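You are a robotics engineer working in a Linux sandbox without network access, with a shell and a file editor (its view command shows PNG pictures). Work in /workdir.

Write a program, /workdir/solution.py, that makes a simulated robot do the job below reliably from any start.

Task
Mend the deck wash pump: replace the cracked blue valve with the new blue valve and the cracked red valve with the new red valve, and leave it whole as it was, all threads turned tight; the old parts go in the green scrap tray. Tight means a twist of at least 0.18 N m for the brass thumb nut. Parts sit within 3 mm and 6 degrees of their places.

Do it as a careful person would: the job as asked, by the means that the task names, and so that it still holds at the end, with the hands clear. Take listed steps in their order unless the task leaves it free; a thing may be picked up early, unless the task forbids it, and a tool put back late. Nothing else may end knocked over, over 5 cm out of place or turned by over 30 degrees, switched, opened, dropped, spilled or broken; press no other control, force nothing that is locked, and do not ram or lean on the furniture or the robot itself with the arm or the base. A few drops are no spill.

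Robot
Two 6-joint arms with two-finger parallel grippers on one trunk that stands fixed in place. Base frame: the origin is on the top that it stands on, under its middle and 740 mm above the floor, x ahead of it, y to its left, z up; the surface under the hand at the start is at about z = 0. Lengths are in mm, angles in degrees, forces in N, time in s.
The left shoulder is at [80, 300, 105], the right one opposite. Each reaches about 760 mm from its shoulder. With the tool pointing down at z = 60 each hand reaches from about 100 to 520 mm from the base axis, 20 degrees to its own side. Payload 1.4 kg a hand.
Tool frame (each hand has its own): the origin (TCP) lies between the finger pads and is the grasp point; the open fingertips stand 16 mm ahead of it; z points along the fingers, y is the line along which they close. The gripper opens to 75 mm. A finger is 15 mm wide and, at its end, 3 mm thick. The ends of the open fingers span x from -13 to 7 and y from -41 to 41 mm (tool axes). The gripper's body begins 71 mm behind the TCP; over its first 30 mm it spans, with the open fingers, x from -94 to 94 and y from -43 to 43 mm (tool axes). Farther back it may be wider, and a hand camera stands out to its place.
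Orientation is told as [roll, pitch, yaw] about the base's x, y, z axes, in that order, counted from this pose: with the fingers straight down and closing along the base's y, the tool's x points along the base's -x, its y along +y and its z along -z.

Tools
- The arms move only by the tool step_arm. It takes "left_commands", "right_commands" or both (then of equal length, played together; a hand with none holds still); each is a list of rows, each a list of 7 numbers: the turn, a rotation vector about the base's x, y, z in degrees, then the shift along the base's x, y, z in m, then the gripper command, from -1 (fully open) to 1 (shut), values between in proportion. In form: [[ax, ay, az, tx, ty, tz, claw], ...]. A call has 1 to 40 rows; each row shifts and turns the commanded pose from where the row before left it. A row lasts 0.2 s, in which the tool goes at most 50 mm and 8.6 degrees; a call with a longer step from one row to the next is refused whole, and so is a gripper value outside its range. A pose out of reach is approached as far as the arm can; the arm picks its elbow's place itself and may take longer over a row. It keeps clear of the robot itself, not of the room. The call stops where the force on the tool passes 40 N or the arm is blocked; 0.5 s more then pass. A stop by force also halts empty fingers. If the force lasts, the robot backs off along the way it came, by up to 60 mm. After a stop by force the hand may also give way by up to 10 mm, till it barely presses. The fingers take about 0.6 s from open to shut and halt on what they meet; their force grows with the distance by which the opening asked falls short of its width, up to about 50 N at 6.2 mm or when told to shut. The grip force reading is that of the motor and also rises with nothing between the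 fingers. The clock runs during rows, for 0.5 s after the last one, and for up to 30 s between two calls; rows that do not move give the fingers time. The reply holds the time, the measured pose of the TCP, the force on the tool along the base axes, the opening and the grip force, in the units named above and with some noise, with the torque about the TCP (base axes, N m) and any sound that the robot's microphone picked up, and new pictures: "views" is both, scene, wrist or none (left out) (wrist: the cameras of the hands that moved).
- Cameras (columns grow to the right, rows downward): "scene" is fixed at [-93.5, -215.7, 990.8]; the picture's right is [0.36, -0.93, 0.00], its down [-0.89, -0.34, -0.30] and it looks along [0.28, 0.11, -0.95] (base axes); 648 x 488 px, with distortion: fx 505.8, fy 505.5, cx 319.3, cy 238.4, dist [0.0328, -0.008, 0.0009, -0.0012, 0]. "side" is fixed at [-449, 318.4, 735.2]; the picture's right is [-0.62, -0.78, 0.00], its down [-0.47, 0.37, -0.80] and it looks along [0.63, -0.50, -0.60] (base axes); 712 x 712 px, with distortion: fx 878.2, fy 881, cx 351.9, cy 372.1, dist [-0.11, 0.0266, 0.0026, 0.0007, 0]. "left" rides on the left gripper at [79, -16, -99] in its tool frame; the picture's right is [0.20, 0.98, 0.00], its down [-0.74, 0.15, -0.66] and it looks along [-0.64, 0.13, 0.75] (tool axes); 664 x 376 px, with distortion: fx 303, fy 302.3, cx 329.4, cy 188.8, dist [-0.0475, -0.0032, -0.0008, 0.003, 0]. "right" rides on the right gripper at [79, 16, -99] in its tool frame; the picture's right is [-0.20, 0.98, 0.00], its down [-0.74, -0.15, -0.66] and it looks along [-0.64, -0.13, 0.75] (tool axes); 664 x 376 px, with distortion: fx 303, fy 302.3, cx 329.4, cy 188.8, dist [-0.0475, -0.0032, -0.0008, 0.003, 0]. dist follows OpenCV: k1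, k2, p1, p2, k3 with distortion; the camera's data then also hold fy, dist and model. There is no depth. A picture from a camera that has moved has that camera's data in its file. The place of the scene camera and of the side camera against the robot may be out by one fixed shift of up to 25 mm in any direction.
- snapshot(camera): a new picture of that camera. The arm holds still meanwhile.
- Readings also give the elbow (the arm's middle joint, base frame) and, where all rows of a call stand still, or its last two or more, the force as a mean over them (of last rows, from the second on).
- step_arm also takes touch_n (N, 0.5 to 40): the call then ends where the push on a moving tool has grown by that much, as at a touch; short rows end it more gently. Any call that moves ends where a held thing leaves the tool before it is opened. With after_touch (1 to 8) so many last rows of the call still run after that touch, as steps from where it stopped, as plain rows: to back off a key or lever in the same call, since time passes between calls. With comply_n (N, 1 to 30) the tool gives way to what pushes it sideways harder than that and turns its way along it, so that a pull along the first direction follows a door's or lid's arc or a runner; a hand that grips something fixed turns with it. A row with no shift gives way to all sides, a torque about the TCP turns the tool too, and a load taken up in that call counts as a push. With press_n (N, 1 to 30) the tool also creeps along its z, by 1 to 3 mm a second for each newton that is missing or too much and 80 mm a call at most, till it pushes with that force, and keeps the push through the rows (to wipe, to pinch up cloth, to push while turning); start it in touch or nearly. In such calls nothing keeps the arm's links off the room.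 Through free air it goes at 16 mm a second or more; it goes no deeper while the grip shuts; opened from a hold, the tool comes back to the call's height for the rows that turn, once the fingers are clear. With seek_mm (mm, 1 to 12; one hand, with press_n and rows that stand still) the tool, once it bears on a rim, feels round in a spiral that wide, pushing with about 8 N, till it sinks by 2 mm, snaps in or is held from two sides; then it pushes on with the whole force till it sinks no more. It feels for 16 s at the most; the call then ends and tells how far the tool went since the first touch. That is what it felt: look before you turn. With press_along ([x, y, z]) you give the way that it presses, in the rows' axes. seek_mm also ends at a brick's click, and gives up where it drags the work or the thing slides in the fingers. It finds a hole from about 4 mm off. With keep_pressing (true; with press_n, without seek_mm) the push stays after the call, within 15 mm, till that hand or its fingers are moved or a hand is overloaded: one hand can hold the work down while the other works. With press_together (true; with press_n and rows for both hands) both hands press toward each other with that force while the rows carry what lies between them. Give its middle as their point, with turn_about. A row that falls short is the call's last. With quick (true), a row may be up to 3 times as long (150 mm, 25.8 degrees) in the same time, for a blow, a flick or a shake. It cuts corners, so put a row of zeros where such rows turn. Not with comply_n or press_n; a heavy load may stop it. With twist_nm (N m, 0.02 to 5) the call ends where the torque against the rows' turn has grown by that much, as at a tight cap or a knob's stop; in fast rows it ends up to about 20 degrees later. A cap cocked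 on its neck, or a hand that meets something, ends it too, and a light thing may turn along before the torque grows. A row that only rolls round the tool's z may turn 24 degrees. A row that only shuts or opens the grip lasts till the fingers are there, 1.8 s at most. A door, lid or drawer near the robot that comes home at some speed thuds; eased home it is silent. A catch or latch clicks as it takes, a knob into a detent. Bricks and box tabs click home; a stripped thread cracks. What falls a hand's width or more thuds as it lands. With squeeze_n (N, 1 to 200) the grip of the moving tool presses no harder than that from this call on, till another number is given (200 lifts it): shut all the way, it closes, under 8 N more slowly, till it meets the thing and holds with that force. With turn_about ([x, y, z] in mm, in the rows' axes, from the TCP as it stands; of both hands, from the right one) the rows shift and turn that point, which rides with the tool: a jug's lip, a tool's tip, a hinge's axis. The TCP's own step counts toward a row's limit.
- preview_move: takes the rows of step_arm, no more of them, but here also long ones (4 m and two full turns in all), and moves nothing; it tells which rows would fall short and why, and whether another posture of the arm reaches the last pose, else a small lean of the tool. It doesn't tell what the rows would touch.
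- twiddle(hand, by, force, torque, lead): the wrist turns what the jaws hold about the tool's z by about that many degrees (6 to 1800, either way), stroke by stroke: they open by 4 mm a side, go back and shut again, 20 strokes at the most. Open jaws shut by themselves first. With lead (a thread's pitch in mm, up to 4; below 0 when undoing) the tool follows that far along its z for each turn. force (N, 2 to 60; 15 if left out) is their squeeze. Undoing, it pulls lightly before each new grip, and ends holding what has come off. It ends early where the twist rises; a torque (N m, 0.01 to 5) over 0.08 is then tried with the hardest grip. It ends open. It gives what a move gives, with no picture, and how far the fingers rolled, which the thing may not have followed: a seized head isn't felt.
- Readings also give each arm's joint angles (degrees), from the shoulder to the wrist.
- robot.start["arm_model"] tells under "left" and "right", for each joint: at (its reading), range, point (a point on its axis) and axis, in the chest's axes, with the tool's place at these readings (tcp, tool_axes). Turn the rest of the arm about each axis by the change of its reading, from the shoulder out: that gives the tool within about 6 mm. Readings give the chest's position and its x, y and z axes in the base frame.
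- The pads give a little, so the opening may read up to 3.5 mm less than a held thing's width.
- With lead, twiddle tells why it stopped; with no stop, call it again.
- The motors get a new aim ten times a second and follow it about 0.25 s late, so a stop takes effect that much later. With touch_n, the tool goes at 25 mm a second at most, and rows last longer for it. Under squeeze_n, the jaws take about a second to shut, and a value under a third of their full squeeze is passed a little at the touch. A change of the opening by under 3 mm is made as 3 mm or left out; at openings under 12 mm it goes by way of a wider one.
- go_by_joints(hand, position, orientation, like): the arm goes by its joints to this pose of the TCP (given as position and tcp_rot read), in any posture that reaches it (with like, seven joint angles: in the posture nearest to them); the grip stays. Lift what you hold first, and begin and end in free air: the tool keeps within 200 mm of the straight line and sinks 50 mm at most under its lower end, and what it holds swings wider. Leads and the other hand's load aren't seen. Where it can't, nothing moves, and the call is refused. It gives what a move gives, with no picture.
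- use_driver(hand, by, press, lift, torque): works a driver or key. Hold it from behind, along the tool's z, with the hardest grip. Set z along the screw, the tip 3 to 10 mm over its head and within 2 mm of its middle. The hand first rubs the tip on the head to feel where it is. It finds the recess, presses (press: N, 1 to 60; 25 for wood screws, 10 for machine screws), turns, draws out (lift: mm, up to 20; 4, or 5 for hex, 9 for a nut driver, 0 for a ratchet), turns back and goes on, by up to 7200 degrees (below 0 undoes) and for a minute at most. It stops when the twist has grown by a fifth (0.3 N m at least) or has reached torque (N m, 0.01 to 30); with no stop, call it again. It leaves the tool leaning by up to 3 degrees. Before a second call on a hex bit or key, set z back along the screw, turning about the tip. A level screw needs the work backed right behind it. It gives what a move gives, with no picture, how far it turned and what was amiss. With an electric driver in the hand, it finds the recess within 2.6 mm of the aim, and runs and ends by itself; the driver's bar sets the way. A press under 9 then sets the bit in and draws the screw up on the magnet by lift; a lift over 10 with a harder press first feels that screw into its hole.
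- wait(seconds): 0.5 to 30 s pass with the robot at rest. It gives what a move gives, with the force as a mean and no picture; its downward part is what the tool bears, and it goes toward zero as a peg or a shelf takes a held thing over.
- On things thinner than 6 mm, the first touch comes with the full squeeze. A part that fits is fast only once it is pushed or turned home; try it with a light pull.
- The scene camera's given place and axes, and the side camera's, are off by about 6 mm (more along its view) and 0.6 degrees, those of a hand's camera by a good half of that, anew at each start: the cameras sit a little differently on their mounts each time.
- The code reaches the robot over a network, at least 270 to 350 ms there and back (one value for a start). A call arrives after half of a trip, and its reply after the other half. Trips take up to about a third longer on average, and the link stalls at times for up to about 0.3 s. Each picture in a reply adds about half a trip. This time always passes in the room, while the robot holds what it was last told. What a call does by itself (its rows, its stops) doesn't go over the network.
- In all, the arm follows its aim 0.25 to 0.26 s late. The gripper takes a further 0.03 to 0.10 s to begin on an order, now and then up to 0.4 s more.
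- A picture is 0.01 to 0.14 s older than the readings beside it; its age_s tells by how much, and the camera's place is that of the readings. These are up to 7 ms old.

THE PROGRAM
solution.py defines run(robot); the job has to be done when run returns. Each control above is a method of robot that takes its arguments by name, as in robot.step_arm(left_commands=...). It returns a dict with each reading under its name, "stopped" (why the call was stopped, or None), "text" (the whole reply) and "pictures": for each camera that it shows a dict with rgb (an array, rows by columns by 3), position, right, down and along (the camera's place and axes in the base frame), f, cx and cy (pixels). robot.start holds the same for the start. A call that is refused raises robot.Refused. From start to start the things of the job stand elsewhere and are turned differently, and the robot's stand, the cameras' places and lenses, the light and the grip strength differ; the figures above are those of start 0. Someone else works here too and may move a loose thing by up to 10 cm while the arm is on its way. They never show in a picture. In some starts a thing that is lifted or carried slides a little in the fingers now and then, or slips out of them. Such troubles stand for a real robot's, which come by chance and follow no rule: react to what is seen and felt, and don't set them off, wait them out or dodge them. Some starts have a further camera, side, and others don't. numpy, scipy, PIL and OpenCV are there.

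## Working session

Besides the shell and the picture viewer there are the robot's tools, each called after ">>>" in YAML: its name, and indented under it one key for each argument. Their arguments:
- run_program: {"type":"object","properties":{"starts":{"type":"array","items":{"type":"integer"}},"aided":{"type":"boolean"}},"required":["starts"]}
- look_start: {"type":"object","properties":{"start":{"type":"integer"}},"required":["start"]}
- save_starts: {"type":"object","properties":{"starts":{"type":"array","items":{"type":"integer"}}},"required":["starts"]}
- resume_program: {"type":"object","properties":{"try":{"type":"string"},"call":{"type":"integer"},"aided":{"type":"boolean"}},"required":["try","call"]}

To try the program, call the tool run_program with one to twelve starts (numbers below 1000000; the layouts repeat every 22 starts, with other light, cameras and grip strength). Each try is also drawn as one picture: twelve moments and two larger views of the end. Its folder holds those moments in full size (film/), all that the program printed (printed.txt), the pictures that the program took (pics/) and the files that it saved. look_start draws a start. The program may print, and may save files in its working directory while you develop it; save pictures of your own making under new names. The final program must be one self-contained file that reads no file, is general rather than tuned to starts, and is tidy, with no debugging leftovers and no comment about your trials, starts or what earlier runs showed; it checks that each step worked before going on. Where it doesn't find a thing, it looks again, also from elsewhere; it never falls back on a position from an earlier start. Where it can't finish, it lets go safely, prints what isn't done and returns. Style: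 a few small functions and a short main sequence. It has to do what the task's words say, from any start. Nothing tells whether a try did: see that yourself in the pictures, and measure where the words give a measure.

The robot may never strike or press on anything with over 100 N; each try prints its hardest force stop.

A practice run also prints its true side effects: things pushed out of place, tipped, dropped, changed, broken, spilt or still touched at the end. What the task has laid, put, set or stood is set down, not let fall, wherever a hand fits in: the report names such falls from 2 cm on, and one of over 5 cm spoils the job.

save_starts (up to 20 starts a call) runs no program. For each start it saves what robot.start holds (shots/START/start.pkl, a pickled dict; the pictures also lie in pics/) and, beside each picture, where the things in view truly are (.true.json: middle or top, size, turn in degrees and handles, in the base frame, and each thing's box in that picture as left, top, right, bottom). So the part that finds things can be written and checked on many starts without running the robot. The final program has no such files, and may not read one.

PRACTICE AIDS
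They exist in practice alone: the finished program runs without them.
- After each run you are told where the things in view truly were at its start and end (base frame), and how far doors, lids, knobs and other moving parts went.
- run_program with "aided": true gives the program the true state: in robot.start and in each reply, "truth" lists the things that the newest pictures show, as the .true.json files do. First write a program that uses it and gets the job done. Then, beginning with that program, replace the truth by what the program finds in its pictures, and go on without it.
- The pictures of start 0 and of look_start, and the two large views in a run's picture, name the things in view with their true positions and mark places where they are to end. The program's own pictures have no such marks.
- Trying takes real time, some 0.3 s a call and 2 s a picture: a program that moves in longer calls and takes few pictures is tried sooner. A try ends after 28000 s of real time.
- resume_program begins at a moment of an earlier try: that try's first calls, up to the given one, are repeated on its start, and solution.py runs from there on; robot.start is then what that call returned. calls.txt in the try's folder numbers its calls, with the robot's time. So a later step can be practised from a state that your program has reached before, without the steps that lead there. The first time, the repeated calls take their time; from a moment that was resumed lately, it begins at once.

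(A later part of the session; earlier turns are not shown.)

```bash
cd /workdir; cat dev/f_arm.py dev/g_bench.py
```

```text
# ---------------------------------------------------------------- moving

class Trouble(Exception):
    """A step of the job that went wrong."""


class OutOfReach(Trouble):
    """A step that the other arm may be better placed for."""


def pointing_down(position, yaw):
    """The tool upright at this place, with its camera looking toward the yaw."""
    return shift(*position) @ turn(z=yaw) @ TOOL_DOWN


def crowding(gaps):
    return 6 * np.exp(-np.maximum(gaps, -8) / 8).sum(-1)


class Arm:
    """One arm, moved and read in true poses."""

    TUCKED = np.array([0.0, -22, 105, 84, 90, 0])
    LIFTS = np.array([0, 15, 30, 48, 75, 105, 135])

    def __init__(self, bench, side):
        self.bench, self.side, self.joints = bench, side, bench.calibration.joints[side]
        self.opening, self.goal = OPEN, self.told

    def reading(self, name):
        return self.bench.reply[f"{self.side}_{name}"]

    @property
    def angles(self):
        return np.array(self.reading("joint angles"))[self.joints.used]

    @property
    def told(self):
        rotation = Rotation.from_euler("xyz", self.reading("tcp_rot"), degrees=True).as_matrix()
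        return pose_of(self.reading("position"), rotation) @ TOOL_DOWN

    @property
    def errors(self):
        return self.bench.calibration.errors(self.side)

    @property
    def pose(self):
        return self.joints.correction(self.angles, self.errors) @ self.told

    @property
    def load(self):
        return next((thing for thing in self.bench.things if thing.carrier is self), None)

    @property
    def other(self):
        return next(arm for arm in self.bench.arms if arm is not self)

    @property
    def strained(self):
        return norm(self.reading("ft_force")) > 10

    def bearing(self, place):
        return heading(place[:2] - self.joints.foot[:2])

    def solve(self, poses):
        return self.joints.solve(poses, self.errors)

    def eased(self, pose, slack=1.0):
        """The pose, with the fingers swung outward about their tips as little as the wrist's range needs."""
        frame, leans = shift(*apply(pose, (0, 0, 8))) @ turn(z=self.bearing(pose[:, 3])), np.arange(0, 31, 6)
        wrist = self.solve([frame @ turn(y=-lean) @ inv(frame) @ pose for lean in leans])[:, 3]
        lean = np.interp(slack - self.joints.range[3, 1], -wrist, leans)
        return frame @ turn(y=-lean) @ inv(frame) @ pose

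    def rows(self, postures, step=25.0, turning=8.0):
        """Rows that lead on from the last goal through these joint readings."""
        if self.joints.slack(postures).min() < -4:
            raise Trouble(f"the {self.side} arm does not reach that far")
        rows = []
        for goal in self.joints.forward(postures):
            rotation, way = to_twist(goal @ inv(self.goal))[:3], goal[:3, 3] - self.goal[:3, 3]
            count = int(max(norm(way) / step, norm(rotation) / turning) + 1)
            rows += [[*map(float, rotation / count), *map(float, way / count / 1000), self.claw]] * count
            self.goal = goal
        return rows

    @property
    def claw(self):
        return 1 - 2 * self.opening / OPEN

    def still(self, count=1):
        return [[0.0] * 6 + [self.claw]] * count

    def send(self, rows, **options):
        """Play the rows; whether they ended at a touch or a twist that the options ask for."""
        if max(norm(row[:3]) for row in rows) > 8.5:
            options["quick"] = True
        for first in range(0, len(rows), 40):
            reply = self.bench.call("step_arm", **{f"{self.side}_commands": rows[first:first + 40]}, **options)
            stopped = reply["stopped"] or ""
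            if stopped or "out of reach" in reply["text"]:
                self.goal = self.told
            if stopped:
                break
        if stopped and "asked" not in stopped:
            self.bench.call("wait", seconds=1)
        if self.load and self.reading("grip_width") < self.load.grip.width - 7:
            raise Trouble(f"the {self.load.lose()} has left the fingers")
        if stopped and "asked" not in stopped:
            raise Trouble(stopped)
        return bool(stopped)

    def move(self, *poses, step=25.0, **options):
        return self.send(self.rows(self.solve(poses), step) + self.still(), **options)

    def rebase(self, share=1.0):
        """In free air, let the next rows also take up this share of what the soft joints have left over."""
        self.goal = self.goal @ from_twist(to_twist(inv(self.goal) @ self.told) * share)

    def settle(self, pose, within=0.9, step=12.0):
        """Go to the pose through free air, as closely as the joints' friction lets."""
        for _ in range(3):
            self.move(pose, step=step)
            miss = to_twist(inv(pose) @ self.pose)
            miss = norm(miss[3:]) + norm(miss[:3]) * 0.5
            self.rebase(1 if miss > 2.5 else 0.6)
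            if miss < within:
                break

    def lower(self, pose, touch=6):
        """Go down to the pose, but stop at a touch; whether that came well before the end."""
        way = np.linspace(0, (self.pose - pose)[2, 3], 4, endpoint=False)[::-1]
        self.move(*[shift(z=height) @ pose for height in way], step=2.5, touch_n=touch)
        return self.pose[2, 3] > pose[2, 3] + 4

    def rise(self, height):
        """Go straight up, as far as the joints let."""
        postures = self.solve([self.eased(shift(z=z) @ self.pose) for z in np.linspace(0, height, int(abs(height) / 25) + 2)[1:]])
        postures = postures[np.logical_and.accumulate(self.joints.slack(postures) > 0)]
        if height > 0 and len(postures):
            self.goal = self.told
            self.send(self.rows(postures, 10) + self.still())
            self.rebase()

    def back_off(self):
        """After a mishap, open the fingers unless they carry something, and get clear."""
        with contextlib.suppress(Trouble):
            if not self.load:
                self.grip(max(self.opening, 42))
            self.rise(min(40, 180 - self.pose[2, 3]))

    def grip(self, opening, **options):
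        self.opening = opening
        self.send(self.still(), **options)
        return self.reading("grip_width")

    def limbs(self, postures):
        """The foot, shoulder, upper arm, forearm and hand, each as two ends and a radius."""
        foot, links = self.joints.foot, self.joints.links(postures + self.errors[:6])
        shoulder, elbow, wrist, hand = (links[k][:, None, :3] @ np.r_[self.joints.points[k], 1] for k in (1, 2, 3, 5))
        return [(foot, foot + 90 * UP, 52), (shoulder, shoulder + UP, 44), (shoulder, elbow, 33), (elbow, wrist, 45),
                (hand, self.joints.forward(postures)[:, None, :3, 3], 95)]

    def gaps(self, postures, opening=None, target=None):
        """How near the hand comes to each obstacle in each posture; its load counts, unless it is the target."""
        skin = [fingers(round(opening or self.reading("grip_width"))).skin, WRIST.skin]
        if self.load not in (None, target):
            skin.append(apply(self.load.local, self.load.shape.skin))
        poses = self.joints.bent(postures, self.errors)
        points = np.vstack(skin) @ poses[:, :3, :3].transpose(0, 2, 1) + poses[:, None, :3, 3]
        gaps = [points[..., 2].min(-1)]
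        for shape, pose in self.bench.scenery(target, self.load):
            gaps += shape.gaps(apply(inv(pose), points))
        *limbs, (elbow, wrist, _), _ = self.limbs(postures)
        own = [segment_distance(points, *ends).min(-1) - radius for *ends, radius in limbs + self.other.limbs(self.other.angles[None])]
        own.append(segment_distance(elbow + (wrist - elbow) * np.linspace(0, 1, 9)[:, None], *POLE_AXIS).min(-1) - 68)
        return np.array(gaps + [gap - 6 for gap in own + POLE.gaps(points)]).T

    def previewed(self, postures):
        """Whether the robot itself finds all these postures in reach, one after the other."""
        goal, rows = self.goal, self.rows(postures, 999, 999)
        self.goal = goal
        return "fall short" not in self.bench.robot.preview_move(**{f"{self.side}_commands": rows})["text"]

    def route(self, goal, then=()):
        """Postures on a clear way to the goal, straight or by way of tucked ones; None if there is none."""
        if self.joints.slack(goal) < 0:
            return None
        start, ways = self.angles, []
        first, last = (np.r_[end[0], self.TUCKED[1:5], end[5]] for end in (start, goal))
        square = [np.r_[end[0], self.TUCKED[1:]] for end in (start, goal)]
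        for vias in ([], [first], [last], [first, last], square, [first, *square, last]):
            stations = [start, *vias, goal]
            way = np.vstack([start] + [np.linspace(a, b, int(norm((b - a) * (1, 1.3, 1.3, 1, 1, 0.4)) / 7) + 2)[1:]
                                       for a, b in zip(stations, stations[1:])])
            gaps = self.gaps(way)
            if np.all(gaps.min(0) > np.minimum(gaps[[0, -1]].min(0) - 1, 7)):
                ways.append((len(way) / 8 + crowding(gaps.min(0)), way[1:]))
        for _, way in sorted(ways, key=lambda w: w[0])[:2]:
            if self.previewed(np.vstack([way[::-1][::len(way) // 25 + 1][::-1], *then])):
                return way
        return None

    def travel(self, posture, then=()):
        """Go to the posture on a clear way, if there is one and the postures to follow are in reach too."""
        way = self.route(posture, then)
        if way is not None:
            self.send(self.rows(way, 25 if self.load else 35) + self.still())
            self.rebase()
        return way is not None

    def tuck(self, outward=0):
        """Draw the hand in, high over the table and turned by so many degrees away from the other arm."""
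        posture = self.TUCKED + np.eye(6)[0] * outward * self.joints.sense * np.sign(self.joints.foot[1])
        if np.abs(self.angles - posture).max() > 5:
            self.travel(posture)

    def rate(self, goals, least, opening, target):
        """For each goal, how awkward it is to come down to it from at least so high, and the postures of that way."""
        lines = self.solve([shift(z=lift) @ goal for goal in goals for lift in self.LIFTS]).reshape(len(goals), -1, 6)
        free = np.logical_and.accumulate(self.joints.slack(lines) > 2.5, 1)
        gaps = self.gaps(np.vstack([self.angles, lines[free]]), opening, target)
        room = np.full((*free.shape, gaps.shape[1]), -1.0)
        room[free] = gaps[1:]
        room[..., 0] += 4 * free
        room = np.minimum.accumulate(room, 1)
        costs = crowding(room) + (135 - self.LIFTS) / 60 + np.abs(lines[:, :1, 5]) / 80
        costs[(room.min(-1) < 0) | (self.LIFTS < least)] = np.inf
        return costs.min(1), [line[level::-1] for line, level in zip(lines, costs.argmin(1))]

    def approach(self, goals, costs, least, opening, target):
        """Go to above the best of the goals that is in reach; its index and the height above it."""
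        costs, lines = np.array(costs, float), {}
        for _ in range(60):
            while costs.argmin() not in lines:
                fresh = [k for k in np.argsort(costs, kind="stable") if k not in lines][:72]
                awkward, found = self.rate(goals[fresh], least, opening, target)
                costs[fresh] += awkward
                lines.update(zip(fresh, found))
            index = costs.argmin()
            if costs[index] == np.inf:
                break
            if self.travel(lines[index][0], lines[index][1:]):
                return index, self.LIFTS[len(lines[index]) - 1]
            costs += 3 * np.exp(-norm(to_twist(inv(goals[index]) @ goals)[:, :3], axis=1) / 20)
            costs[index] = np.inf
        raise OutOfReach(f"the {self.side} hand finds no way in for the {target.name}")


# ---------------------------------------------------------------- keeping track of the things

# A grip: the height of its middle on the thing, that of the fingertips over the ground, widths (mm) and force (N).
Grip = namedtuple("Grip", "middle tips width opening squeeze")
# A kind: its distinct yaws, the tilts at which it can lie, the heights over its home at which it can rest,
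# the height over its home at which it enters, and its grips when it stands and when it has toppled.
Kind = namedtuple("Kind", "shape bulk height yaws tilts perches entry grips", defaults=((), (), 0, ()))
NUT_KIND = Kind(NUT, NUT, NUT_HEIGHT, (0,), (45, 90, 180), (5.7,), 7,
                (Grip(10.6, 2.5, 27, 42, 25), Grip(10.6, 2.5, 27, 46, 25)))
VALVE_KIND = Kind(VALVE, VALVE, 25, (0, -15, 15, 30), (90, 110, 180), (0,), 10,
                  (Grip(20, 13.2, 12.4, 30, 30), Grip(5.5, 2.5, 24.4, 44, 25)))
HEAD_KIND = Kind(HEAD, HEAD, 40, range(-90, 90, 15), (), (0, 15, 29), 29, (Grip(33, 25, 33, 52, 45),))
TRAY_KIND = Kind(TRAY, TRAY_WALLS, 25, range(-90, 90, 15))
TABLE = np.array([(x, y, 0.0) for x in range(-150, 400, 10) for y in range(-520, 520, 10)])


class Thing:
    """A loose thing, with its pose on what carries it: the pump, the tray, a hand, or the table (None)."""

    def __init__(self, name, kind, colour, carrier=None, home=None):
        self.__dict__.update(kind._asdict())
        self.name, self.colour, self.carrier, self.home = name, colour, carrier, home
        self.local = home if carrier else None
        self.last = self.grip = None

    @property
    def pose(self):
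        return self.local if self.carrier is None else self.carrier.pose @ self.local

    @property
    def middle(self):
        return apply(self.pose, self.height / 2 * UP)

    @property
    def toppled(self):
        return tilt(self.pose) > 25

    @property
    def at_home(self):
        miss = (self.local - self.home)[:3, 3] if isinstance(self.carrier, Pump) else np.full(3, np.inf)
        return norm(miss[:2]) < 3 and abs(miss[2]) < 3.5

    def laid(self, angle):
        """Its pose when it rests on the ground at this tilt, with its middle over the origin."""
        pose = turn(y=angle) @ shift(z=-self.height / 2)
        return shift(z=-apply(pose, self.shape.skin)[:, 2].min() if angle else self.height / 2) @ pose

    def put(self, pose, carrier=None):
        self.carrier, self.local = carrier, pose if carrier is None else inv(carrier.pose) @ pose

    def lose(self):
        self.last, self.carrier, self.local = self.pose, None, None
        return self.name


class Pump:
    name, bulk, carrier = "pump", OPEN_PUMP, None

    def __init__(self, calibration):
        self.calibration = calibration

    @property
    def pose(self):
        return self.calibration.pump()

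    def doubt(self, millimetres):
        self.calibration.move_pump(self.pose, millimetres)


class Bench:
    """The robot and all that it knows of the things before it."""

    def __init__(self, robot):
        self.robot, self.reply = robot, dict(robot.start)
        chest = np.array(self.reply["chest position"])
        self.calibration = Calibration({s: Joints(self.reply["arm_model"][s], chest) for s in ("right", "left")})
        self.right, self.left = self.arms = Arm(self, "right"), Arm(self, "left")
        self.pump, self.tray = Pump(self.calibration), Thing("scrap tray", TRAY_KIND, "green")
        self.head = Thing("pump head", HEAD_KIND, "grey", self.pump, shift(z=BODY_TOP))
        self.nuts = [Thing("thumb nut", NUT_KIND, "brass", self.pump, shift(x, 0, HEAD_TOP)) for x in ENDS]
        self.old = [Thing(f"cracked {colour} valve", VALVE_KIND, colour, self.pump, shift(x, 0, SEAT_FLOOR))
                    for colour, x in (("blue", -SEAT_X), ("red", SEAT_X))]
        self.new = [Thing(f"new {valve.colour} valve", VALVE_KIND, valve.colour, home=valve.home) for valve in self.old]
        self.things = [self.tray, self.head, *self.nuts, *self.old, *self.new]
        self.bare = np.zeros(len(TABLE), bool)

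    def call(self, tool, **arguments):
        reply = getattr(self.robot, tool)(**arguments)
        self.reply.update(reply)
        return reply

    def known(self, *but):
        return [thing for thing in self.things if thing not in but and thing.pose is not None]

    def scenery(self, *but):
        """The solids and poses of all things whose place is known."""
        return [(thing.bulk, thing.pose) for thing in [self.pump] * (self.pump not in but) + self.known(*but)]

    def shelves(self):
        """The level faces onto which a small thing can fall: their pose and half sizes, and whether it is the tray."""
        faces = [(self.pump, 8.6, (69, 52)), (self.pump, BODY_TOP, (74, 34)), (self.head, 22, (74, 28)), (self.tray, TRAY_FLOOR, (50, 40))]
        return [(thing.pose @ shift(z=z), half, thing is self.tray) for thing, z, half in faces if thing.pose is not None]

    def pump_as_it_stands(self):
        """The pump's shape, and the things that are part of it."""
        if not self.head.at_home:
            return OPEN_PUMP, []
        if all(nut.carrier is self.pump and nut.local[2, 3] < HEAD_TOP + 0.5 for nut in self.nuts):
            return WHOLE_PUMP, [self.head, *self.nuts, *self.old, *self.new]
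        return CLOSED_PUMP, [self.head]


# ---------------------------------------------------------------- looking

def aim(arm, view):
    view.camera = arm.bench.calibration.camera(arm.side, arm.angles, view.told)
    view.blockers = [(fingers(round(arm.reading("grip_width"))), arm.pose), (POLE, np.eye(4))]
    return view


def snapshot(arm):
    return aim(arm, View(arm.bench.call("snapshot", camera=arm.side)["pictures"][arm.side]))


def sight_fingers(arm, view):
    """Learn from the open fingers how the camera sits on the hand."""
    calibration, (shape, tool) = arm.bench.calibration, view.blockers.pop(0)
    fit = search(view, shape, [tool], spread(0.3, 0.3, 0.3, 3, 3, 3), 22, tries=1)
    if fit.share > 0.45:
        calibration.add(lambda values: inv(view.told @ from_twist(calibration.errors(arm.side, values)[9:])) @ arm.told,
                        inv(view.camera) @ fit.pose, inv(fit.information) + spread(0.2, 0.2, 0.2, 0.4, 0.2, 0.4))
    DEBUG(view, f"fingers {fit.share:.2f}")
    aim(arm, view)


def sight_pump(arm, view, wide=False):
    """The pump's fit in this picture, which also refines the calibration; None if it isn't seen."""
    def predict(values):
        return inv(calibration.camera(arm.side, arm.angles, view.told, values)) @ calibration.pump(values)

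    bench, calibration = arm.bench, arm.bench.calibration
    shape, parts = bench.pump_as_it_stands()
    others, (covariance, play) = bench.scenery(bench.pump, *parts), calibration.expect(predict, arm.pose)
    if wide:
        fit = hunt(view, shape, bench.pump.pose, covariance, others)
    else:
        fit = search(view, shape, [bench.pump.pose], 2 * covariance + spread(0, 0, 0.3, 1, 1, 0), 12, others)
    DEBUG(view, f"pump {arm.side} {fit.share:.2f} {fit.amount:.0f} {to_twist(inv(arm.pose) @ bench.pump.pose @ inv(fit.pose) @ arm.pose)}", (shape, fit.pose), *others)
    if fit.share < (0.4 if wide else 0.3) or fit.merit() < (14 if wide else 9):
        return None
    seen = inv(view.camera) @ fit.pose
    calibration.add(predict, seen, inv(fit.information + 1e-4 * np.eye(6)) + play)
    aim(arm, view)
    return view.camera @ seen


def see_pump(arm, view):
    """The pump's pose as seen in this picture; if it is not there, it is looked for anew."""
    seen = sight_pump(arm, view)
    if seen is None:
        arm.rise(25)
        arm.bench.pump.doubt(35)
        calibrate(arm, 2)
        raise Trouble("the pump is not where it was")
    return seen


def fit_thing(view, thing, guesses, freedom, doubt, others):
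    """The thing's fit within about so many millimetres of the guesses; None unless its edges and its colour agree."""
    def agreement(fit):
        return view.overlap(thing.shape, fit.pose, thing.colour, others)

    radius = int(doubt * view.lens[0, 0] / norm(guesses[0][:3, 3] - view.camera[:3, 3])) + 2
    fit = search(view, thing.shape, guesses, freedom, radius, others, tries=min(len(guesses), 24), upright=True,
                 judge=lambda fit: np.sqrt(fit.merit()) * agreement(fit) ** 2)
    overlap = agreement(fit)
    DEBUG(view, f"{thing.name} {fit.share:.2f} {fit.amount:.0f} col {overlap:.2f} t{tilt(fit.pose):.0f} d {(fit.pose - guesses[0])[:3, 3]}", (thing.shape, fit.pose), *others, thing=thing, pose=fit.pose)
    good = np.all(np.greater((fit.share, fit.amount, overlap), (0.33, 25, 0.65) if thing.shape is HEAD else (0.18, 6, 0.45)))
    fit.share *= overlap
    return fit if good else None


def on_level(thing, doubt):
    """The freedom of a thing that rests on a level face."""
    return spread(0.02, 0.02, 8, doubt, doubt, 2 if thing.shape is HEAD else 0.02)


def sight(arm, view, thing):
    """Whether the thing is seen about where it was thought to stand; its pose is brought up to date."""
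    doubt = 4 if thing.carrier is arm.bench.pump else 10
    guesses = [thing.pose @ turn(z=yaw) for yaw in (thing.yaws if thing.shape is VALVE else [0])]
    fit = fit_thing(view, thing, guesses, on_level(thing, doubt), doubt, arm.bench.scenery(thing))
    if fit:
        thing.put(fit.pose, thing.carrier)
    return fit is not None


def sight_load(arm, view):
    """Bring up to date how the load lies between the fingers, where it may have slid down."""
    thing = arm.load
    freedom = spread(2, 2, 3, 2, 2, 3) if thing.shape is HEAD else spread(0.02, 0.02, 0.02, 0.1, 0.1, 3)
    fit = fit_thing(view, thing, [thing.pose], freedom, 4, arm.bench.scenery(thing))
    if fit:
        thing.put(fit.pose, arm)


def candidates(bench, view, thing):
    """Where the thing may be, going by this picture: what would carry it, guesses at its pose, and their doubt."""
    others = bench.scenery(thing)
    rests = [[turn(z=yaw) for yaw in thing.yaws]]
    if thing.last is not None:
        rests += [[turn(z=yaw) @ thing.laid(angle) for yaw in (range(0, 360, 20) if angle < 180 else [0])] for angle in thing.tilts]
        yield bench.pump, [bench.pump.pose @ thing.home @ shift(z=z) @ turn(z=yaw) for z in thing.perches
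                           for yaw in (thing.yaws if thing.shape is VALVE else [0])] if thing.perches else [], 2
    if thing.shape is HEAD:
        offsets = itertools.product(range(-80, 81, 40), repeat=2)
        yield None, [shift(*thing.last[:2, 3] + offset) @ turn(z=yaw_of(thing.last)) @ pose for offset in offsets for pose in rests[0]], 25
        return
    size = np.ptp(thing.shape.skin[:, :2], axis=0).prod()
    for shelf, half, in_tray in [(np.eye(4), None, False)] + bench.shelves() * (thing is not bench.tray):
        for place, area in view.blobs(thing.colour, shelf[2, 3] + thing.height / 2):
            near = norm(TABLE[:, :2] - place[:2], axis=1) < np.sqrt(size) + 15
            on_it = bench.bare[near].sum() > 0.2 * near.sum() if half is None else np.all(np.abs(apply(inv(shelf), place)[:2]) < half)
            if 0.15 * size < area < 3 * size and on_it and view.sees(place[None], others, 3)[0]:
                for poses in rests:
                    yield bench.tray if in_tray else None, shift(*place[:2], shelf[2, 3]) @ poses, np.sqrt(size) / 4


def discover(arm, view, thing):
    """Whether the thing is seen anywhere in this picture, and for the most part."""
    bench, found = arm.bench, []
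    for carrier, guesses, doubt in candidates(bench, view, thing):
        fit = len(guesses) and fit_thing(view, thing, guesses, on_level(thing, min(2 * doubt, 10)), doubt, bench.scenery(thing))
        if fit and view.sees(apply(fit.pose, thing.shape.skin)).mean() > 0.7:
            middle = apply(fit.pose, thing.height / 2 * UP)
            if all(norm(other.middle - middle) > 15 for other in bench.known(thing) if other.shape is thing.shape):
                as_before = thing.last is not None and abs(tilt(fit.pose) - tilt(thing.last)) < 10
                found.append((fit.share + 0.03 * (carrier is bench.pump) + 0.03 * as_before, fit.pose, carrier))
    if found:
        thing.put(*max(found, key=lambda entry: entry[0])[1:])
    return bool(found)


def look_at(arm, thing, view):
    """See that the thing still stands where it did, or where it has gone."""
    if thing.carrier is arm.bench.pump:
        see_pump(arm, view)
    doubtful = thing.last is not None and thing.tilts and thing.carrier is not arm.bench.pump
    if doubtful:
        thing.last = thing.pose
    if doubtful and discover(arm, view, thing) or not (doubtful and thing.toppled) and sight(arm, view, thing):
        return
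    thing.lose()
    if not discover(arm, view, thing):
        raise Trouble(f"the {thing.name} is not where it was")


def scan(arm, weights):
    """Pictures of the table, each from where the most of its weighted places that are still unseen show."""
    if not arm.load:
        arm.grip(OPEN)
    view = snapshot(arm)
    mount, (hand, _), scenery = inv(arm.pose) @ view.camera, view.blockers[0], arm.bench.scenery(arm.load) + [(POLE, np.eye(4))]
    postures = np.array([arm.TUCKED + (bearing, *stretch, 0, roll) for bearing in range(-90, 151, 20)
                         for stretch in ((0, 0, 0), (18, -14, 0)) for roll in (-95, -50, 0, 50, 95)])
    postures = postures[arm.gaps(postures).min(1) > 15]
    shown = []
    for tool in arm.joints.bent(postures, arm.errors):
        view.camera, view.blockers = tool @ mount, []
        near = (weights > 0) & (norm(TABLE - view.camera[:3, 3], axis=1) < 400) & view.sees(TABLE, border=30)
        near[near] = view.sees(TABLE[near], [(hand, tool), *scenery], 5)
        shown.append(near)
    shown, weights = np.array(shown), weights.copy()
    for _ in range(10):
        best = np.argmax(shown @ weights - 1e-3 * norm(postures - arm.angles, axis=1))
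        if arm.travel(postures[best]):
            view = snapshot(arm)
            note_bare_table(arm.bench, view)
            yield view
            weights[shown[best]] *= 0.2
        shown[best] = False


def note_bare_table(bench, view):
    """Mark which places show nothing but the table's own colour."""
    seen = view.sees(TABLE, bench.scenery(), 3) & (norm(TABLE - view.camera[:3, 3], axis=1) < 430)
    if seen.sum() > 100:
        hues = view.sample(view.hues, TABLE[seen])
        wood = np.median(hues[hues[:, 1] >= np.percentile(hues[:, 1], 55)], 0)
        bench.bare[seen] = (np.abs(hues[:, 0] - wood[0]) < 0.14) & (np.abs(hues[:, 1] - 1.15 * wood[1]) < 0.7 * wood[1])
        DEBUG(view, f"bare {wood}", marks=(TABLE[seen], bench.bare[seen]))


def locate(arm, *things):
    """Look over the table until the place of each of these things is known."""
    missing = [thing for thing in things if thing.pose is None]
    if missing:
        near = (arm.bench.pump.pose if missing[0].last is None else missing[0].last)[:3, 3] * (1, 1, 0)
        for view in scan(arm, np.exp(-norm(TABLE - near, axis=1) / 110) * (norm(TABLE - arm.joints.foot, axis=1) < 400)):
            missing = [thing for thing in missing if not discover(arm, view, thing)]
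            if not missing:
                return
        raise OutOfReach(f"the {missing[0].name} is nowhere to be seen")


def free_spot(arm, thing):
    """A place in easy reach with bare table all round it, for this thing."""
    bench, reach, radius = arm.bench, norm(TABLE - arm.joints.foot, axis=1), 105 if thing.shape is HEAD else 60
    costs = np.abs(reach - 245) * 3 + norm(TABLE - bench.pump.pose[:3, 3], axis=1)
    spots = [k for k in np.argsort(costs) if 205 < reach[k] < 300 and TABLE[k, 0] > 100]
    views = scan(arm, ((reach > 130) & (reach < 370) & (TABLE[:, 0] > 100)) * 1.0)
    while True:
        taken = np.any([np.min(shape.gaps(apply(inv(pose), TABLE[:, None] + UP * 10)), 0) < 10 for shape, pose in bench.scenery(thing)], 0)
        for spot in TABLE[spots]:
            disc = norm(TABLE - spot - (spot - arm.joints.foot) / 12, axis=1) < radius
            if bench.bare[disc].mean() > 0.96 and not taken[disc].any():
                return spot
        if next(views, None) is None:
            raise Trouble("there is no free place on the table")


def get_bearings(bench):
    """Find the pump from afar, then learn from close by how each arm and its camera are truly set."""
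    for outward in (0, 60, 30):
        for arm in bench.arms:
            arm.tuck(outward)
        cameras = [camera for camera in ("scene", "side") if camera in bench.robot.start["pictures"]]
        fit = max((find_pump(View(bench.call("snapshot", camera=camera)["pictures"][camera])) for camera in cameras), key=Fit.merit)
        if fit.share > 0.3:
            break
    else:
        raise Trouble("the pump is nowhere to be seen")
    bench.calibration.move_pump(fit.pose, 18)
    for arm in reversed(bench.arms):
        calibrate(arm, 3)
        arm.tuck()


def calibrate(arm, wanted):
    """Look at the pump from several sides, until it has been made out in so many pictures."""
    sightings = 0
    for back, height, roll in [(40, 205, 0), (15, 195, -45), (25, 195, 45)] * 3:
        middle = arm.bench.pump.pose[:3, 3]
        yaw = arm.bearing(middle) + roll
        outward = turn(z=yaw)[:3, 0]
        if arm.travel(arm.solve([arm.eased(pointing_down(middle - back * outward + height * UP, yaw), 4)])[0]):
            view = snapshot(arm)
            if arm.opening == OPEN:
                sight_fingers(arm, view)
            sightings += sight_pump(arm, view, wide=sightings < 2) is not None
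        if sightings == wanted:
            return
    raise Trouble(f"the {arm.side} hand's camera does not make out the pump")
```

```bash
cd /workdir; cat dev/h_job.py
```

```text
# ---------------------------------------------------------------- picking up and putting down

YAWS, LEANS, SIDE_LEANS = np.arange(0, 360, 15), (0, 12, 24, 35, 45, -12, -24, -34), (0, -10, 10, -20, 20)


def grasps(thing):
    """Tool poses round the resting thing, in its own frame, and how unwelcome each is."""
    pose, grip = thing.pose, thing.grip
    place, lying = apply(pose, grip.middle * UP), 25 < tilt(pose) < 155
    ground = apply(pose, thing.shape.skin)[:, 2].min() if thing.toppled else pose[2, 3]
    poses, costs = [], []
    for lean, side in itertools.product(LEANS, (0,) if thing.shape is HEAD else SIDE_LEANS):
        hand = TOOL_DOWN @ turn(y=-lean) @ turn(x=side) @ shift(1.7 * (thing.shape is not NUT) + lean / 20, 0, 8 - FINGER_END)
        lowest = apply(hand, [(x, 0, FINGER_END) for x in FINGER[0][1:3]])[:, 2].min() - abs(side) * grip.opening / 145
        hand[:3, 3] += max(ground + grip.tips, place[2] - 10.5) * UP - lowest * UP
        for yaw in (0, 180, -10, 10, 170, 190) if lying else YAWS:
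            poses.append(inv(pose) @ shift(*place[:2]) @ turn(z=yaw_of(pose) + yaw) @ hand)
            if thing.toppled:
                cost = 20 + 20 * poses[-1][2, 2] + abs(lean) / 20 + (abs(wrap(yaw, 180)) / 3 if lying else -abs(lean) / 6)
            else:
                cost = (lean / 13) ** 2 + {VALVE: abs(wrap(yaw, 60)) / 10, NUT: 12 * bool(lean or side), HEAD: 0}[thing.shape]
            costs.append(cost + (side / 7) ** 2)
    return np.array(poses), np.array(costs)


def headroom(thing, pose):
    """How high the thing has to be lifted from this pose to be clear of what stands round it."""
    return 30 if pose[2, 3] < 50 else 15 if thing.shape is NUT else 45


def triangulate(rays, level):
    """The point nearest to these rays (eye, point, doubt) that also lies about at the level."""
    information, weighted = np.outer(UP, UP) / 1.5 ** 2, UP * level / 1.5 ** 2
    for eye, point, doubt in rays:
        along = (point - eye) / norm(point - eye)
        across = (np.eye(3) - np.outer(along, along)) / doubt ** 2
        information, weighted = information + across, weighted + across @ point
    return np.linalg.solve(information, weighted)


def pick(arm, thing, target=None):
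    """Take the thing up, with a grasp that also serves at the target."""
    thing.grip, planned, middle = thing.grips[int(thing.toppled)], thing.pose, thing.middle
    poses, costs = grasps(thing)
    if target is not None and thing.shape is HEAD:
        costs += np.minimum(arm.rate(target @ poses, headroom(thing, target), thing.grip.opening, thing)[0], 30)
    arm.opening, rays = thing.grip.opening, []
    index, lift = arm.approach(planned @ poses, costs, headroom(thing, planned), thing.grip.opening, thing)
    for height in (min(lift, 75), 20, 0):
        goal = shift(*thing.middle - middle) @ planned @ poses[index]
        if height:
            arm.settle(shift(z=height) @ goal, 1.5)
        if arm.strained if height else arm.lower(goal):
            arm.rise(30)
            raise Trouble(f"the hand met something at the {thing.name}")
        view = snapshot(arm)
        look_at(arm, thing, view)
        if norm(thing.middle - middle) > 20 or norm((thing.pose - planned)[:3, 2]) > 0.5:
            raise Trouble(f"the {thing.name} is not where it was")
        rays.append((view.camera[:3, 3], thing.middle, 0.4 + height / 120))
        thing.put(shift(*triangulate(rays, middle[2]) - thing.middle) @ thing.pose, thing.carrier)
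    goal = shift(*thing.middle - middle) @ planned @ poses[index]
    log("grasp miss", to_twist(inv(goal) @ arm.pose), "lean", np.degrees(np.arcsin(-goal[2, :2])).round(), "lift", lift, "level", (thing.middle - middle)[2])
    if norm((goal - arm.pose)[:3, 3]) > 1.5:
        arm.rebase()
        arm.move(goal, step=2, touch_n=8)
    close_on(arm, thing)
    arm.rise(lift)


def close_on(arm, thing):
    """Shut the fingers on the thing, which comes to lie square and midway between them."""
    if abs(arm.grip(0, squeeze_n=thing.grip.squeeze) - thing.grip.width) > 3:
        arm.grip(thing.grip.opening)
        raise Trouble(f"the fingers missed the {thing.name}")
    thing.put(thing.pose, arm)
    middle = apply(thing.local, thing.grip.middle * UP)
    if thing.shape is not HEAD:
        thing.local = shift(*middle) @ turn(y=heading(thing.local[[2, 0], 2])) @ shift(z=-thing.grip.middle)
    thing.local[1, 3] -= middle[1]


def bring(arm, targets, costs):
    """Carry the load to above the best of these poses; that pose and the height above it."""
    thing = arm.load
    sight_load(arm, snapshot(arm))
    index, lift = arm.approach(np.array(targets) @ inv(thing.local), costs, headroom(thing, targets[0]), thing.grip.opening, thing)
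    return targets[index], lift


def let_go(arm, rest, carrier, lift):
    """Open the fingers on a load that rests about at this pose, and see that it stays there."""
    thing = arm.load
    thing.put(rest, carrier)
    arm.grip(thing.grip.opening)
    arm.rise(min(lift, 24))
    try:
        look_at(arm, thing, snapshot(arm))
    finally:
        arm.rise(lift - 24)


def set_down(arm, places, carrier=None, tilts=None):
    """Put the load down at the best of these places, at the least of these tilts that the hand can manage."""
    thing = arm.load
    tilts = tilts or [min((0, *thing.tilts), key=lambda angle: abs(angle - tilt(thing.pose)))]
    targets = [shift(*place) @ turn(z=yaw) @ laid for laid in map(thing.laid, {sign * angle for angle in tilts for sign in (-1, 1)})
               if tilt(laid @ inv(thing.local)) > 130 for place in places for yaw in YAWS]
    target, lift = bring(arm, targets, np.array([tilt(target) / 3 for target in targets]))
    arm.settle(shift(z=30) @ target @ inv(thing.local), 2)
    view = snapshot(arm)
    sight_load(arm, view)
    if carrier:
        before = carrier.middle
        look_at(arm, carrier, view)
        if norm(carrier.middle - before) > 12:
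            raise Trouble(f"the {carrier.name} is not where it was")
        target = shift(*carrier.middle - before) @ target
    arm.lower(shift(z=-8) @ target @ inv(thing.local))
    log("set down", thing.name, (thing.pose - target)[:3, 3], "tilt", tilt(target))
    if thing.pose[2, 3] > target[2, 3] + 9:
        arm.rise(lift)
        arm.bench.bare[norm(TABLE - target[:3, 3], axis=1) < 30] = False
        raise Trouble(f"the {thing.name} met something on its way down")
    let_go(arm, shift(*(thing.pose - target)[:2, 3]) @ target, carrier, lift)


def fetch(arm, thing, target=None):
    """Get the thing into the hand, upright and a nut also square to the fingers; to that end it may be stood elsewhere first."""
    for _ in range(6):
        locate(arm, thing)
        if arm.load is thing and not thing.toppled and (thing.shape is not NUT or tilt(thing.local) > 174):
            return
        if arm.load is thing:
            set_down(arm, [free_spot(arm, thing)], tilts=range(0, 181, 10))
        else:
            pick(arm, thing, target)
    raise Trouble(f"the {thing.name} will not stand up")


def line_up(arm, local, height):
    """Hold the load at this height over a pose on the pump, as seen in one picture of both; the tool's pose down there."""
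    thing = arm.load
    for attempt in range(4):
        view = snapshot(arm)
        seen = see_pump(arm, view)
        sight_load(arm, view)
        miss = to_twist(inv(seen @ local @ shift(z=height)) @ thing.pose)
        log("line up", thing.name, miss)
        if attempt == 3 or norm(miss[3:5]) + abs(miss[2]) * (thing.shape is HEAD) < 0.8 and abs(miss[5]) < 2.5:
            return seen @ local @ inv(thing.local)
        arm.settle(arm.eased(seen @ local @ shift(z=height) @ inv(thing.local)), 0.6)


def fit_in(arm):
    """Put the load into its place on the pump."""
    thing, pump = arm.load, arm.bench.pump
    yaws = YAWS if thing.shape is VALVE else np.array([0])
    target, lift = bring(arm, [pump.pose @ thing.home @ turn(z=yaw) for yaw in yaws], 3.0 * (yaws % 60 > 0))
    local = inv(pump.pose) @ target
    arm.settle(target @ shift(z=thing.entry + 12) @ inv(thing.local), 2)
    for attempt in range(3):
        level = line_up(arm, local, thing.entry + 4)[2, 3]
        arm.lower(shift(z=level - arm.pose[2, 3] - 4) @ arm.pose)
        log("fit in", thing.name, to_twist(inv(pump.pose @ local) @ thing.pose))
        if arm.pose[2, 3] > level + 4:
            arm.send(arm.still(3), press_n=8, seek_mm=4, press_along=[0, 0, -1])
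            arm.goal = arm.told
            log("sought", thing.name, to_twist(inv(pump.pose @ local) @ thing.pose))
        if arm.pose[2, 3] < level + 4:
            let_go(arm, pump.pose @ local, pump, lift)
            log("fitted", thing.name, to_twist(inv(thing.home) @ thing.local))
            if thing.at_home:
                return
            break
        arm.rise(level + thing.entry + 4 - arm.pose[2, 3])
    raise Trouble(f"the {thing.name} does not go into its place")


# ---------------------------------------------------------------- the nuts

SWEEP, PITCH, NUT_GRIP = 120, 1.0, NUT_KIND.grips[0]
LEAD = PITCH * 2 * SWEEP / 360


def over_stud(arm, nut, height, roll):
    """The tool round the nut's stud, set for a nut that stands so high over its home."""
    place = apply(arm.bench.pump.pose @ nut.home, (NUT_GRIP.tips + FINGER_END + height) * UP)
    return arm.eased(pointing_down(place, arm.bearing(place) + roll))


def stroke(arm, nut, heights, rolls, step=22):
    """Rows that roll the tool round the stud."""
    shares = np.linspace(0, 1, int(abs(rolls[1] - rolls[0]) / step) + 2)[1:]
    poses = [over_stud(arm, nut, np.interp(t, (0, 1), heights), np.interp(t, (0, 1), rolls)) for t in shares]
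    return arm.rows(arm.solve(poses), turning=24)


def wind_back(arm, nut, height, roll):
    """Open the fingers and roll back for the next stroke."""
    rows = arm.rows(arm.solve([over_stud(arm, nut, height, -roll)])) + arm.still()
    arm.opening = 36
    arm.send(rows + arm.still() + stroke(arm, nut, (height, height), (-roll, roll)) + arm.still())
    arm.goal[2, 3] = arm.told[2, 3]
    arm.rebase(0.3)
    arm.opening = 0


def comes_off(arm, nut, height, roll):
    """Whether the gripped nut follows a light pull."""
    for pull, limit in ((3.5, -3.5), (6.5, -5)):
        arm.move(over_stud(arm, nut, height + pull, roll), step=1.8)
        if arm.reading("ft_force")[2] < limit:
            return False
    return True


def reach_stud(arm, nut, height, roll):
    """Bring the open fingers down round a nut that is on its stud."""
    arm.opening, nut.grip = NUT_GRIP.opening, NUT_GRIP
    if not arm.travel(arm.solve([over_stud(arm, nut, height + 24, roll)])[0]):
        raise Trouble(f"the {arm.side} hand finds no way to the nut")
    for above in (24, 14):
        arm.settle(over_stud(arm, nut, height + above, roll), 1.5)
        see_pump(arm, snapshot(arm))
    arm.settle(over_stud(arm, nut, height, roll))


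def unscrew(arm, nut):
    """Turn the nut off its stud and hold it above."""
    height = (nut.local - nut.home)[2, 3]
    reach_stud(arm, nut, height + 0.5, -SWEEP)
    arm.bench.pump.doubt(2)
    arm.opening = 0
    for _ in range(16):
        arm.send(arm.still() + stroke(arm, nut, (height + 0.5, height + 0.5 + LEAD), (-SWEEP, SWEEP)) + arm.still(), squeeze_n=NUT_GRIP.squeeze)
        if abs(arm.reading("grip_width") - NUT_GRIP.width) > 4:
            raise Trouble(f"the fingers missed the {nut.lose()}")
        height = min(height + LEAD, 7)
        nut.local = nut.home @ shift(z=height)
        if height > 5 and comes_off(arm, nut, height + 0.5, SWEEP):
            nut.put(nut.pose @ shift(z=6), arm)
            arm.rise(16)
            return
        wind_back(arm, nut, height + 0.5, -SWEEP)
    raise Trouble("the nut does not come off")


def start_thread(arm, nut):
    """Set the held nut on its stud and turn it until a light pull no longer lifts it."""
    pump = arm.bench.pump
    if not arm.travel(arm.solve([over_stud(arm, nut, nut.entry + 18, SWEEP)])[0]):
        raise Trouble(f"the {arm.side} hand finds no way to the stud")
    arm.settle(over_stud(arm, nut, nut.entry + 10, SWEEP), 2)
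    local = nut.home @ turn(z=yaw_of(inv(pump.pose) @ nut.pose))
    level = line_up(arm, local, nut.entry + 3)[2, 3]
    arm.lower(shift(z=level - arm.pose[2, 3] + nut.entry - 6) @ arm.pose, 4)
    height = (arm.pose - over_stud(arm, nut, 0, SWEEP))[2, 3]
    log("on stud", to_twist(inv(pump.pose @ local) @ nut.pose), height)
    for count in range(3):
        arm.send(stroke(arm, nut, (height - 0.5, height - 0.5 - LEAD), (SWEEP, -SWEEP)) + arm.still())
        log("first stroke", (arm.pose - over_stud(arm, nut, height, -SWEEP))[2, 3])
        if not comes_off(arm, nut, height - LEAD, -SWEEP):
            nut.put(pump.pose @ nut.home @ shift(z=5), pump)
            return height - LEAD
        arm.send(stroke(arm, nut, (height + 5, height + 5), (-SWEEP, SWEEP)) + arm.still())
        arm.move(over_stud(arm, nut, height - 1, SWEEP), step=1.5)
    raise Trouble("the nut does not take the thread")


def run_down(arm, nut, height):
    """Turn the nut down its stud until it bears on the head."""
    for count in range(14):
        wind_back(arm, nut, height, SWEEP)
        low = max(height - LEAD, 0)
        if arm.send(arm.still() + stroke(arm, nut, (height, low), (SWEEP, -SWEEP)) + arm.still(), squeeze_n=NUT_GRIP.squeeze, twist_nm=0.12):
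            nut.local = nut.home
            return
        height = low
    raise Trouble("the nut does not draw tight")


def tighten(arm, nut):
    """Turn the nut on in small steps until the wrist bears a good deal more than the twist that is asked for."""
    for attempt in range(4):
        arm.grip(36)
        arm.rebase()
        roll = wrap(heading(-arm.pose[:, 0]) - arm.bearing(nut.pose[:, 3]))
        arm.send(stroke(arm, nut, (0.5, 0.5), (roll, 30)) + arm.still())
        arm.settle(over_stud(arm, nut, 0.5, 30))
        arm.grip(0, squeeze_n=45)
        arm.send(arm.still(3))
        for roll in range(24, -40, -6):
            arm.move(over_stud(arm, nut, 0.5, roll))
            if arm.reading("wrist_torque")[2] > 0.33:
                arm.grip(NUT_GRIP.opening)
                arm.rise(26)
                return
    raise Trouble("the nut does not draw tight")


# ---------------------------------------------------------------- the job

def park(arm, thing):
    """Take a nut or the head off the pump and stand it on a free place."""
    locate(arm, thing)
    spot = free_spot(arm, thing)
    if thing.shape is NUT and thing.carrier is arm.bench.pump:
        unscrew(arm, thing)
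    if arm.load is not thing:
        pick(arm, thing)
    set_down(arm, [spot])


def scrap(arm, valve):
    tray = arm.bench.tray
    locate(arm, tray, valve)
    places = apply(tray.pose, [(x, 0, TRAY_FLOOR) for x in (-23, 23)])
    if valve.carrier not in (tray, arm):
        pick(arm, valve)
    if valve.carrier is arm:
        set_down(arm, places, tray)
    if valve.carrier is not tray:
        raise Trouble(f"the {valve.name} is not in the tray")


def mount(arm, thing):
    locate(arm, thing)
    if not thing.at_home:
        fetch(arm, thing, arm.bench.pump.pose @ thing.home)
        fit_in(arm)


def fasten(arm, nut):
    locate(arm, nut)
    if nut.carrier is arm.bench.pump:
        height = (nut.local - nut.home)[2, 3]
        reach_stud(arm, nut, height, -SWEEP)
    else:
        fetch(arm, nut)
        height = start_thread(arm, nut)
    arm.bench.pump.doubt(2)
    run_down(arm, nut, height)
    tighten(arm, nut)
    look_at(arm, nut, snapshot(arm))
    log("nut", to_twist(inv(nut.home) @ nut.local))
    if not nut.at_home:
        raise Trouble("the nut is not down on the head")


def persist(step, arm, *things):
    """Do a step; if it goes wrong, take it up again from where things then stand."""
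    outward = 0
    for attempts_left in range(9, -1, -1):
        try:
            arm.other.tuck(outward)
            return step(arm, *things)
        except Trouble as trouble:
            log("TROUBLE", trouble)
            if not attempts_left:
                raise
            arm.back_off()
            if isinstance(trouble, OutOfReach) and not arm.load:
                arm, outward = arm.other, 75


def steps(b):
    left, right = b.left, b.right
    return [(lambda arm: get_bearings(b), right), (locate, right, b.tray, *b.new),
            (park, right, b.nuts[1]), (park, left, b.nuts[0]), (park, left, b.head),
            (scrap, right, b.old[0]), (mount, right, b.new[0]), (scrap, right, b.old[1]), (mount, right, b.new[1]),
            (mount, left, b.head), (fasten, left, b.nuts[0]), (fasten, right, b.nuts[1]), (Arm.tuck, right)]
```

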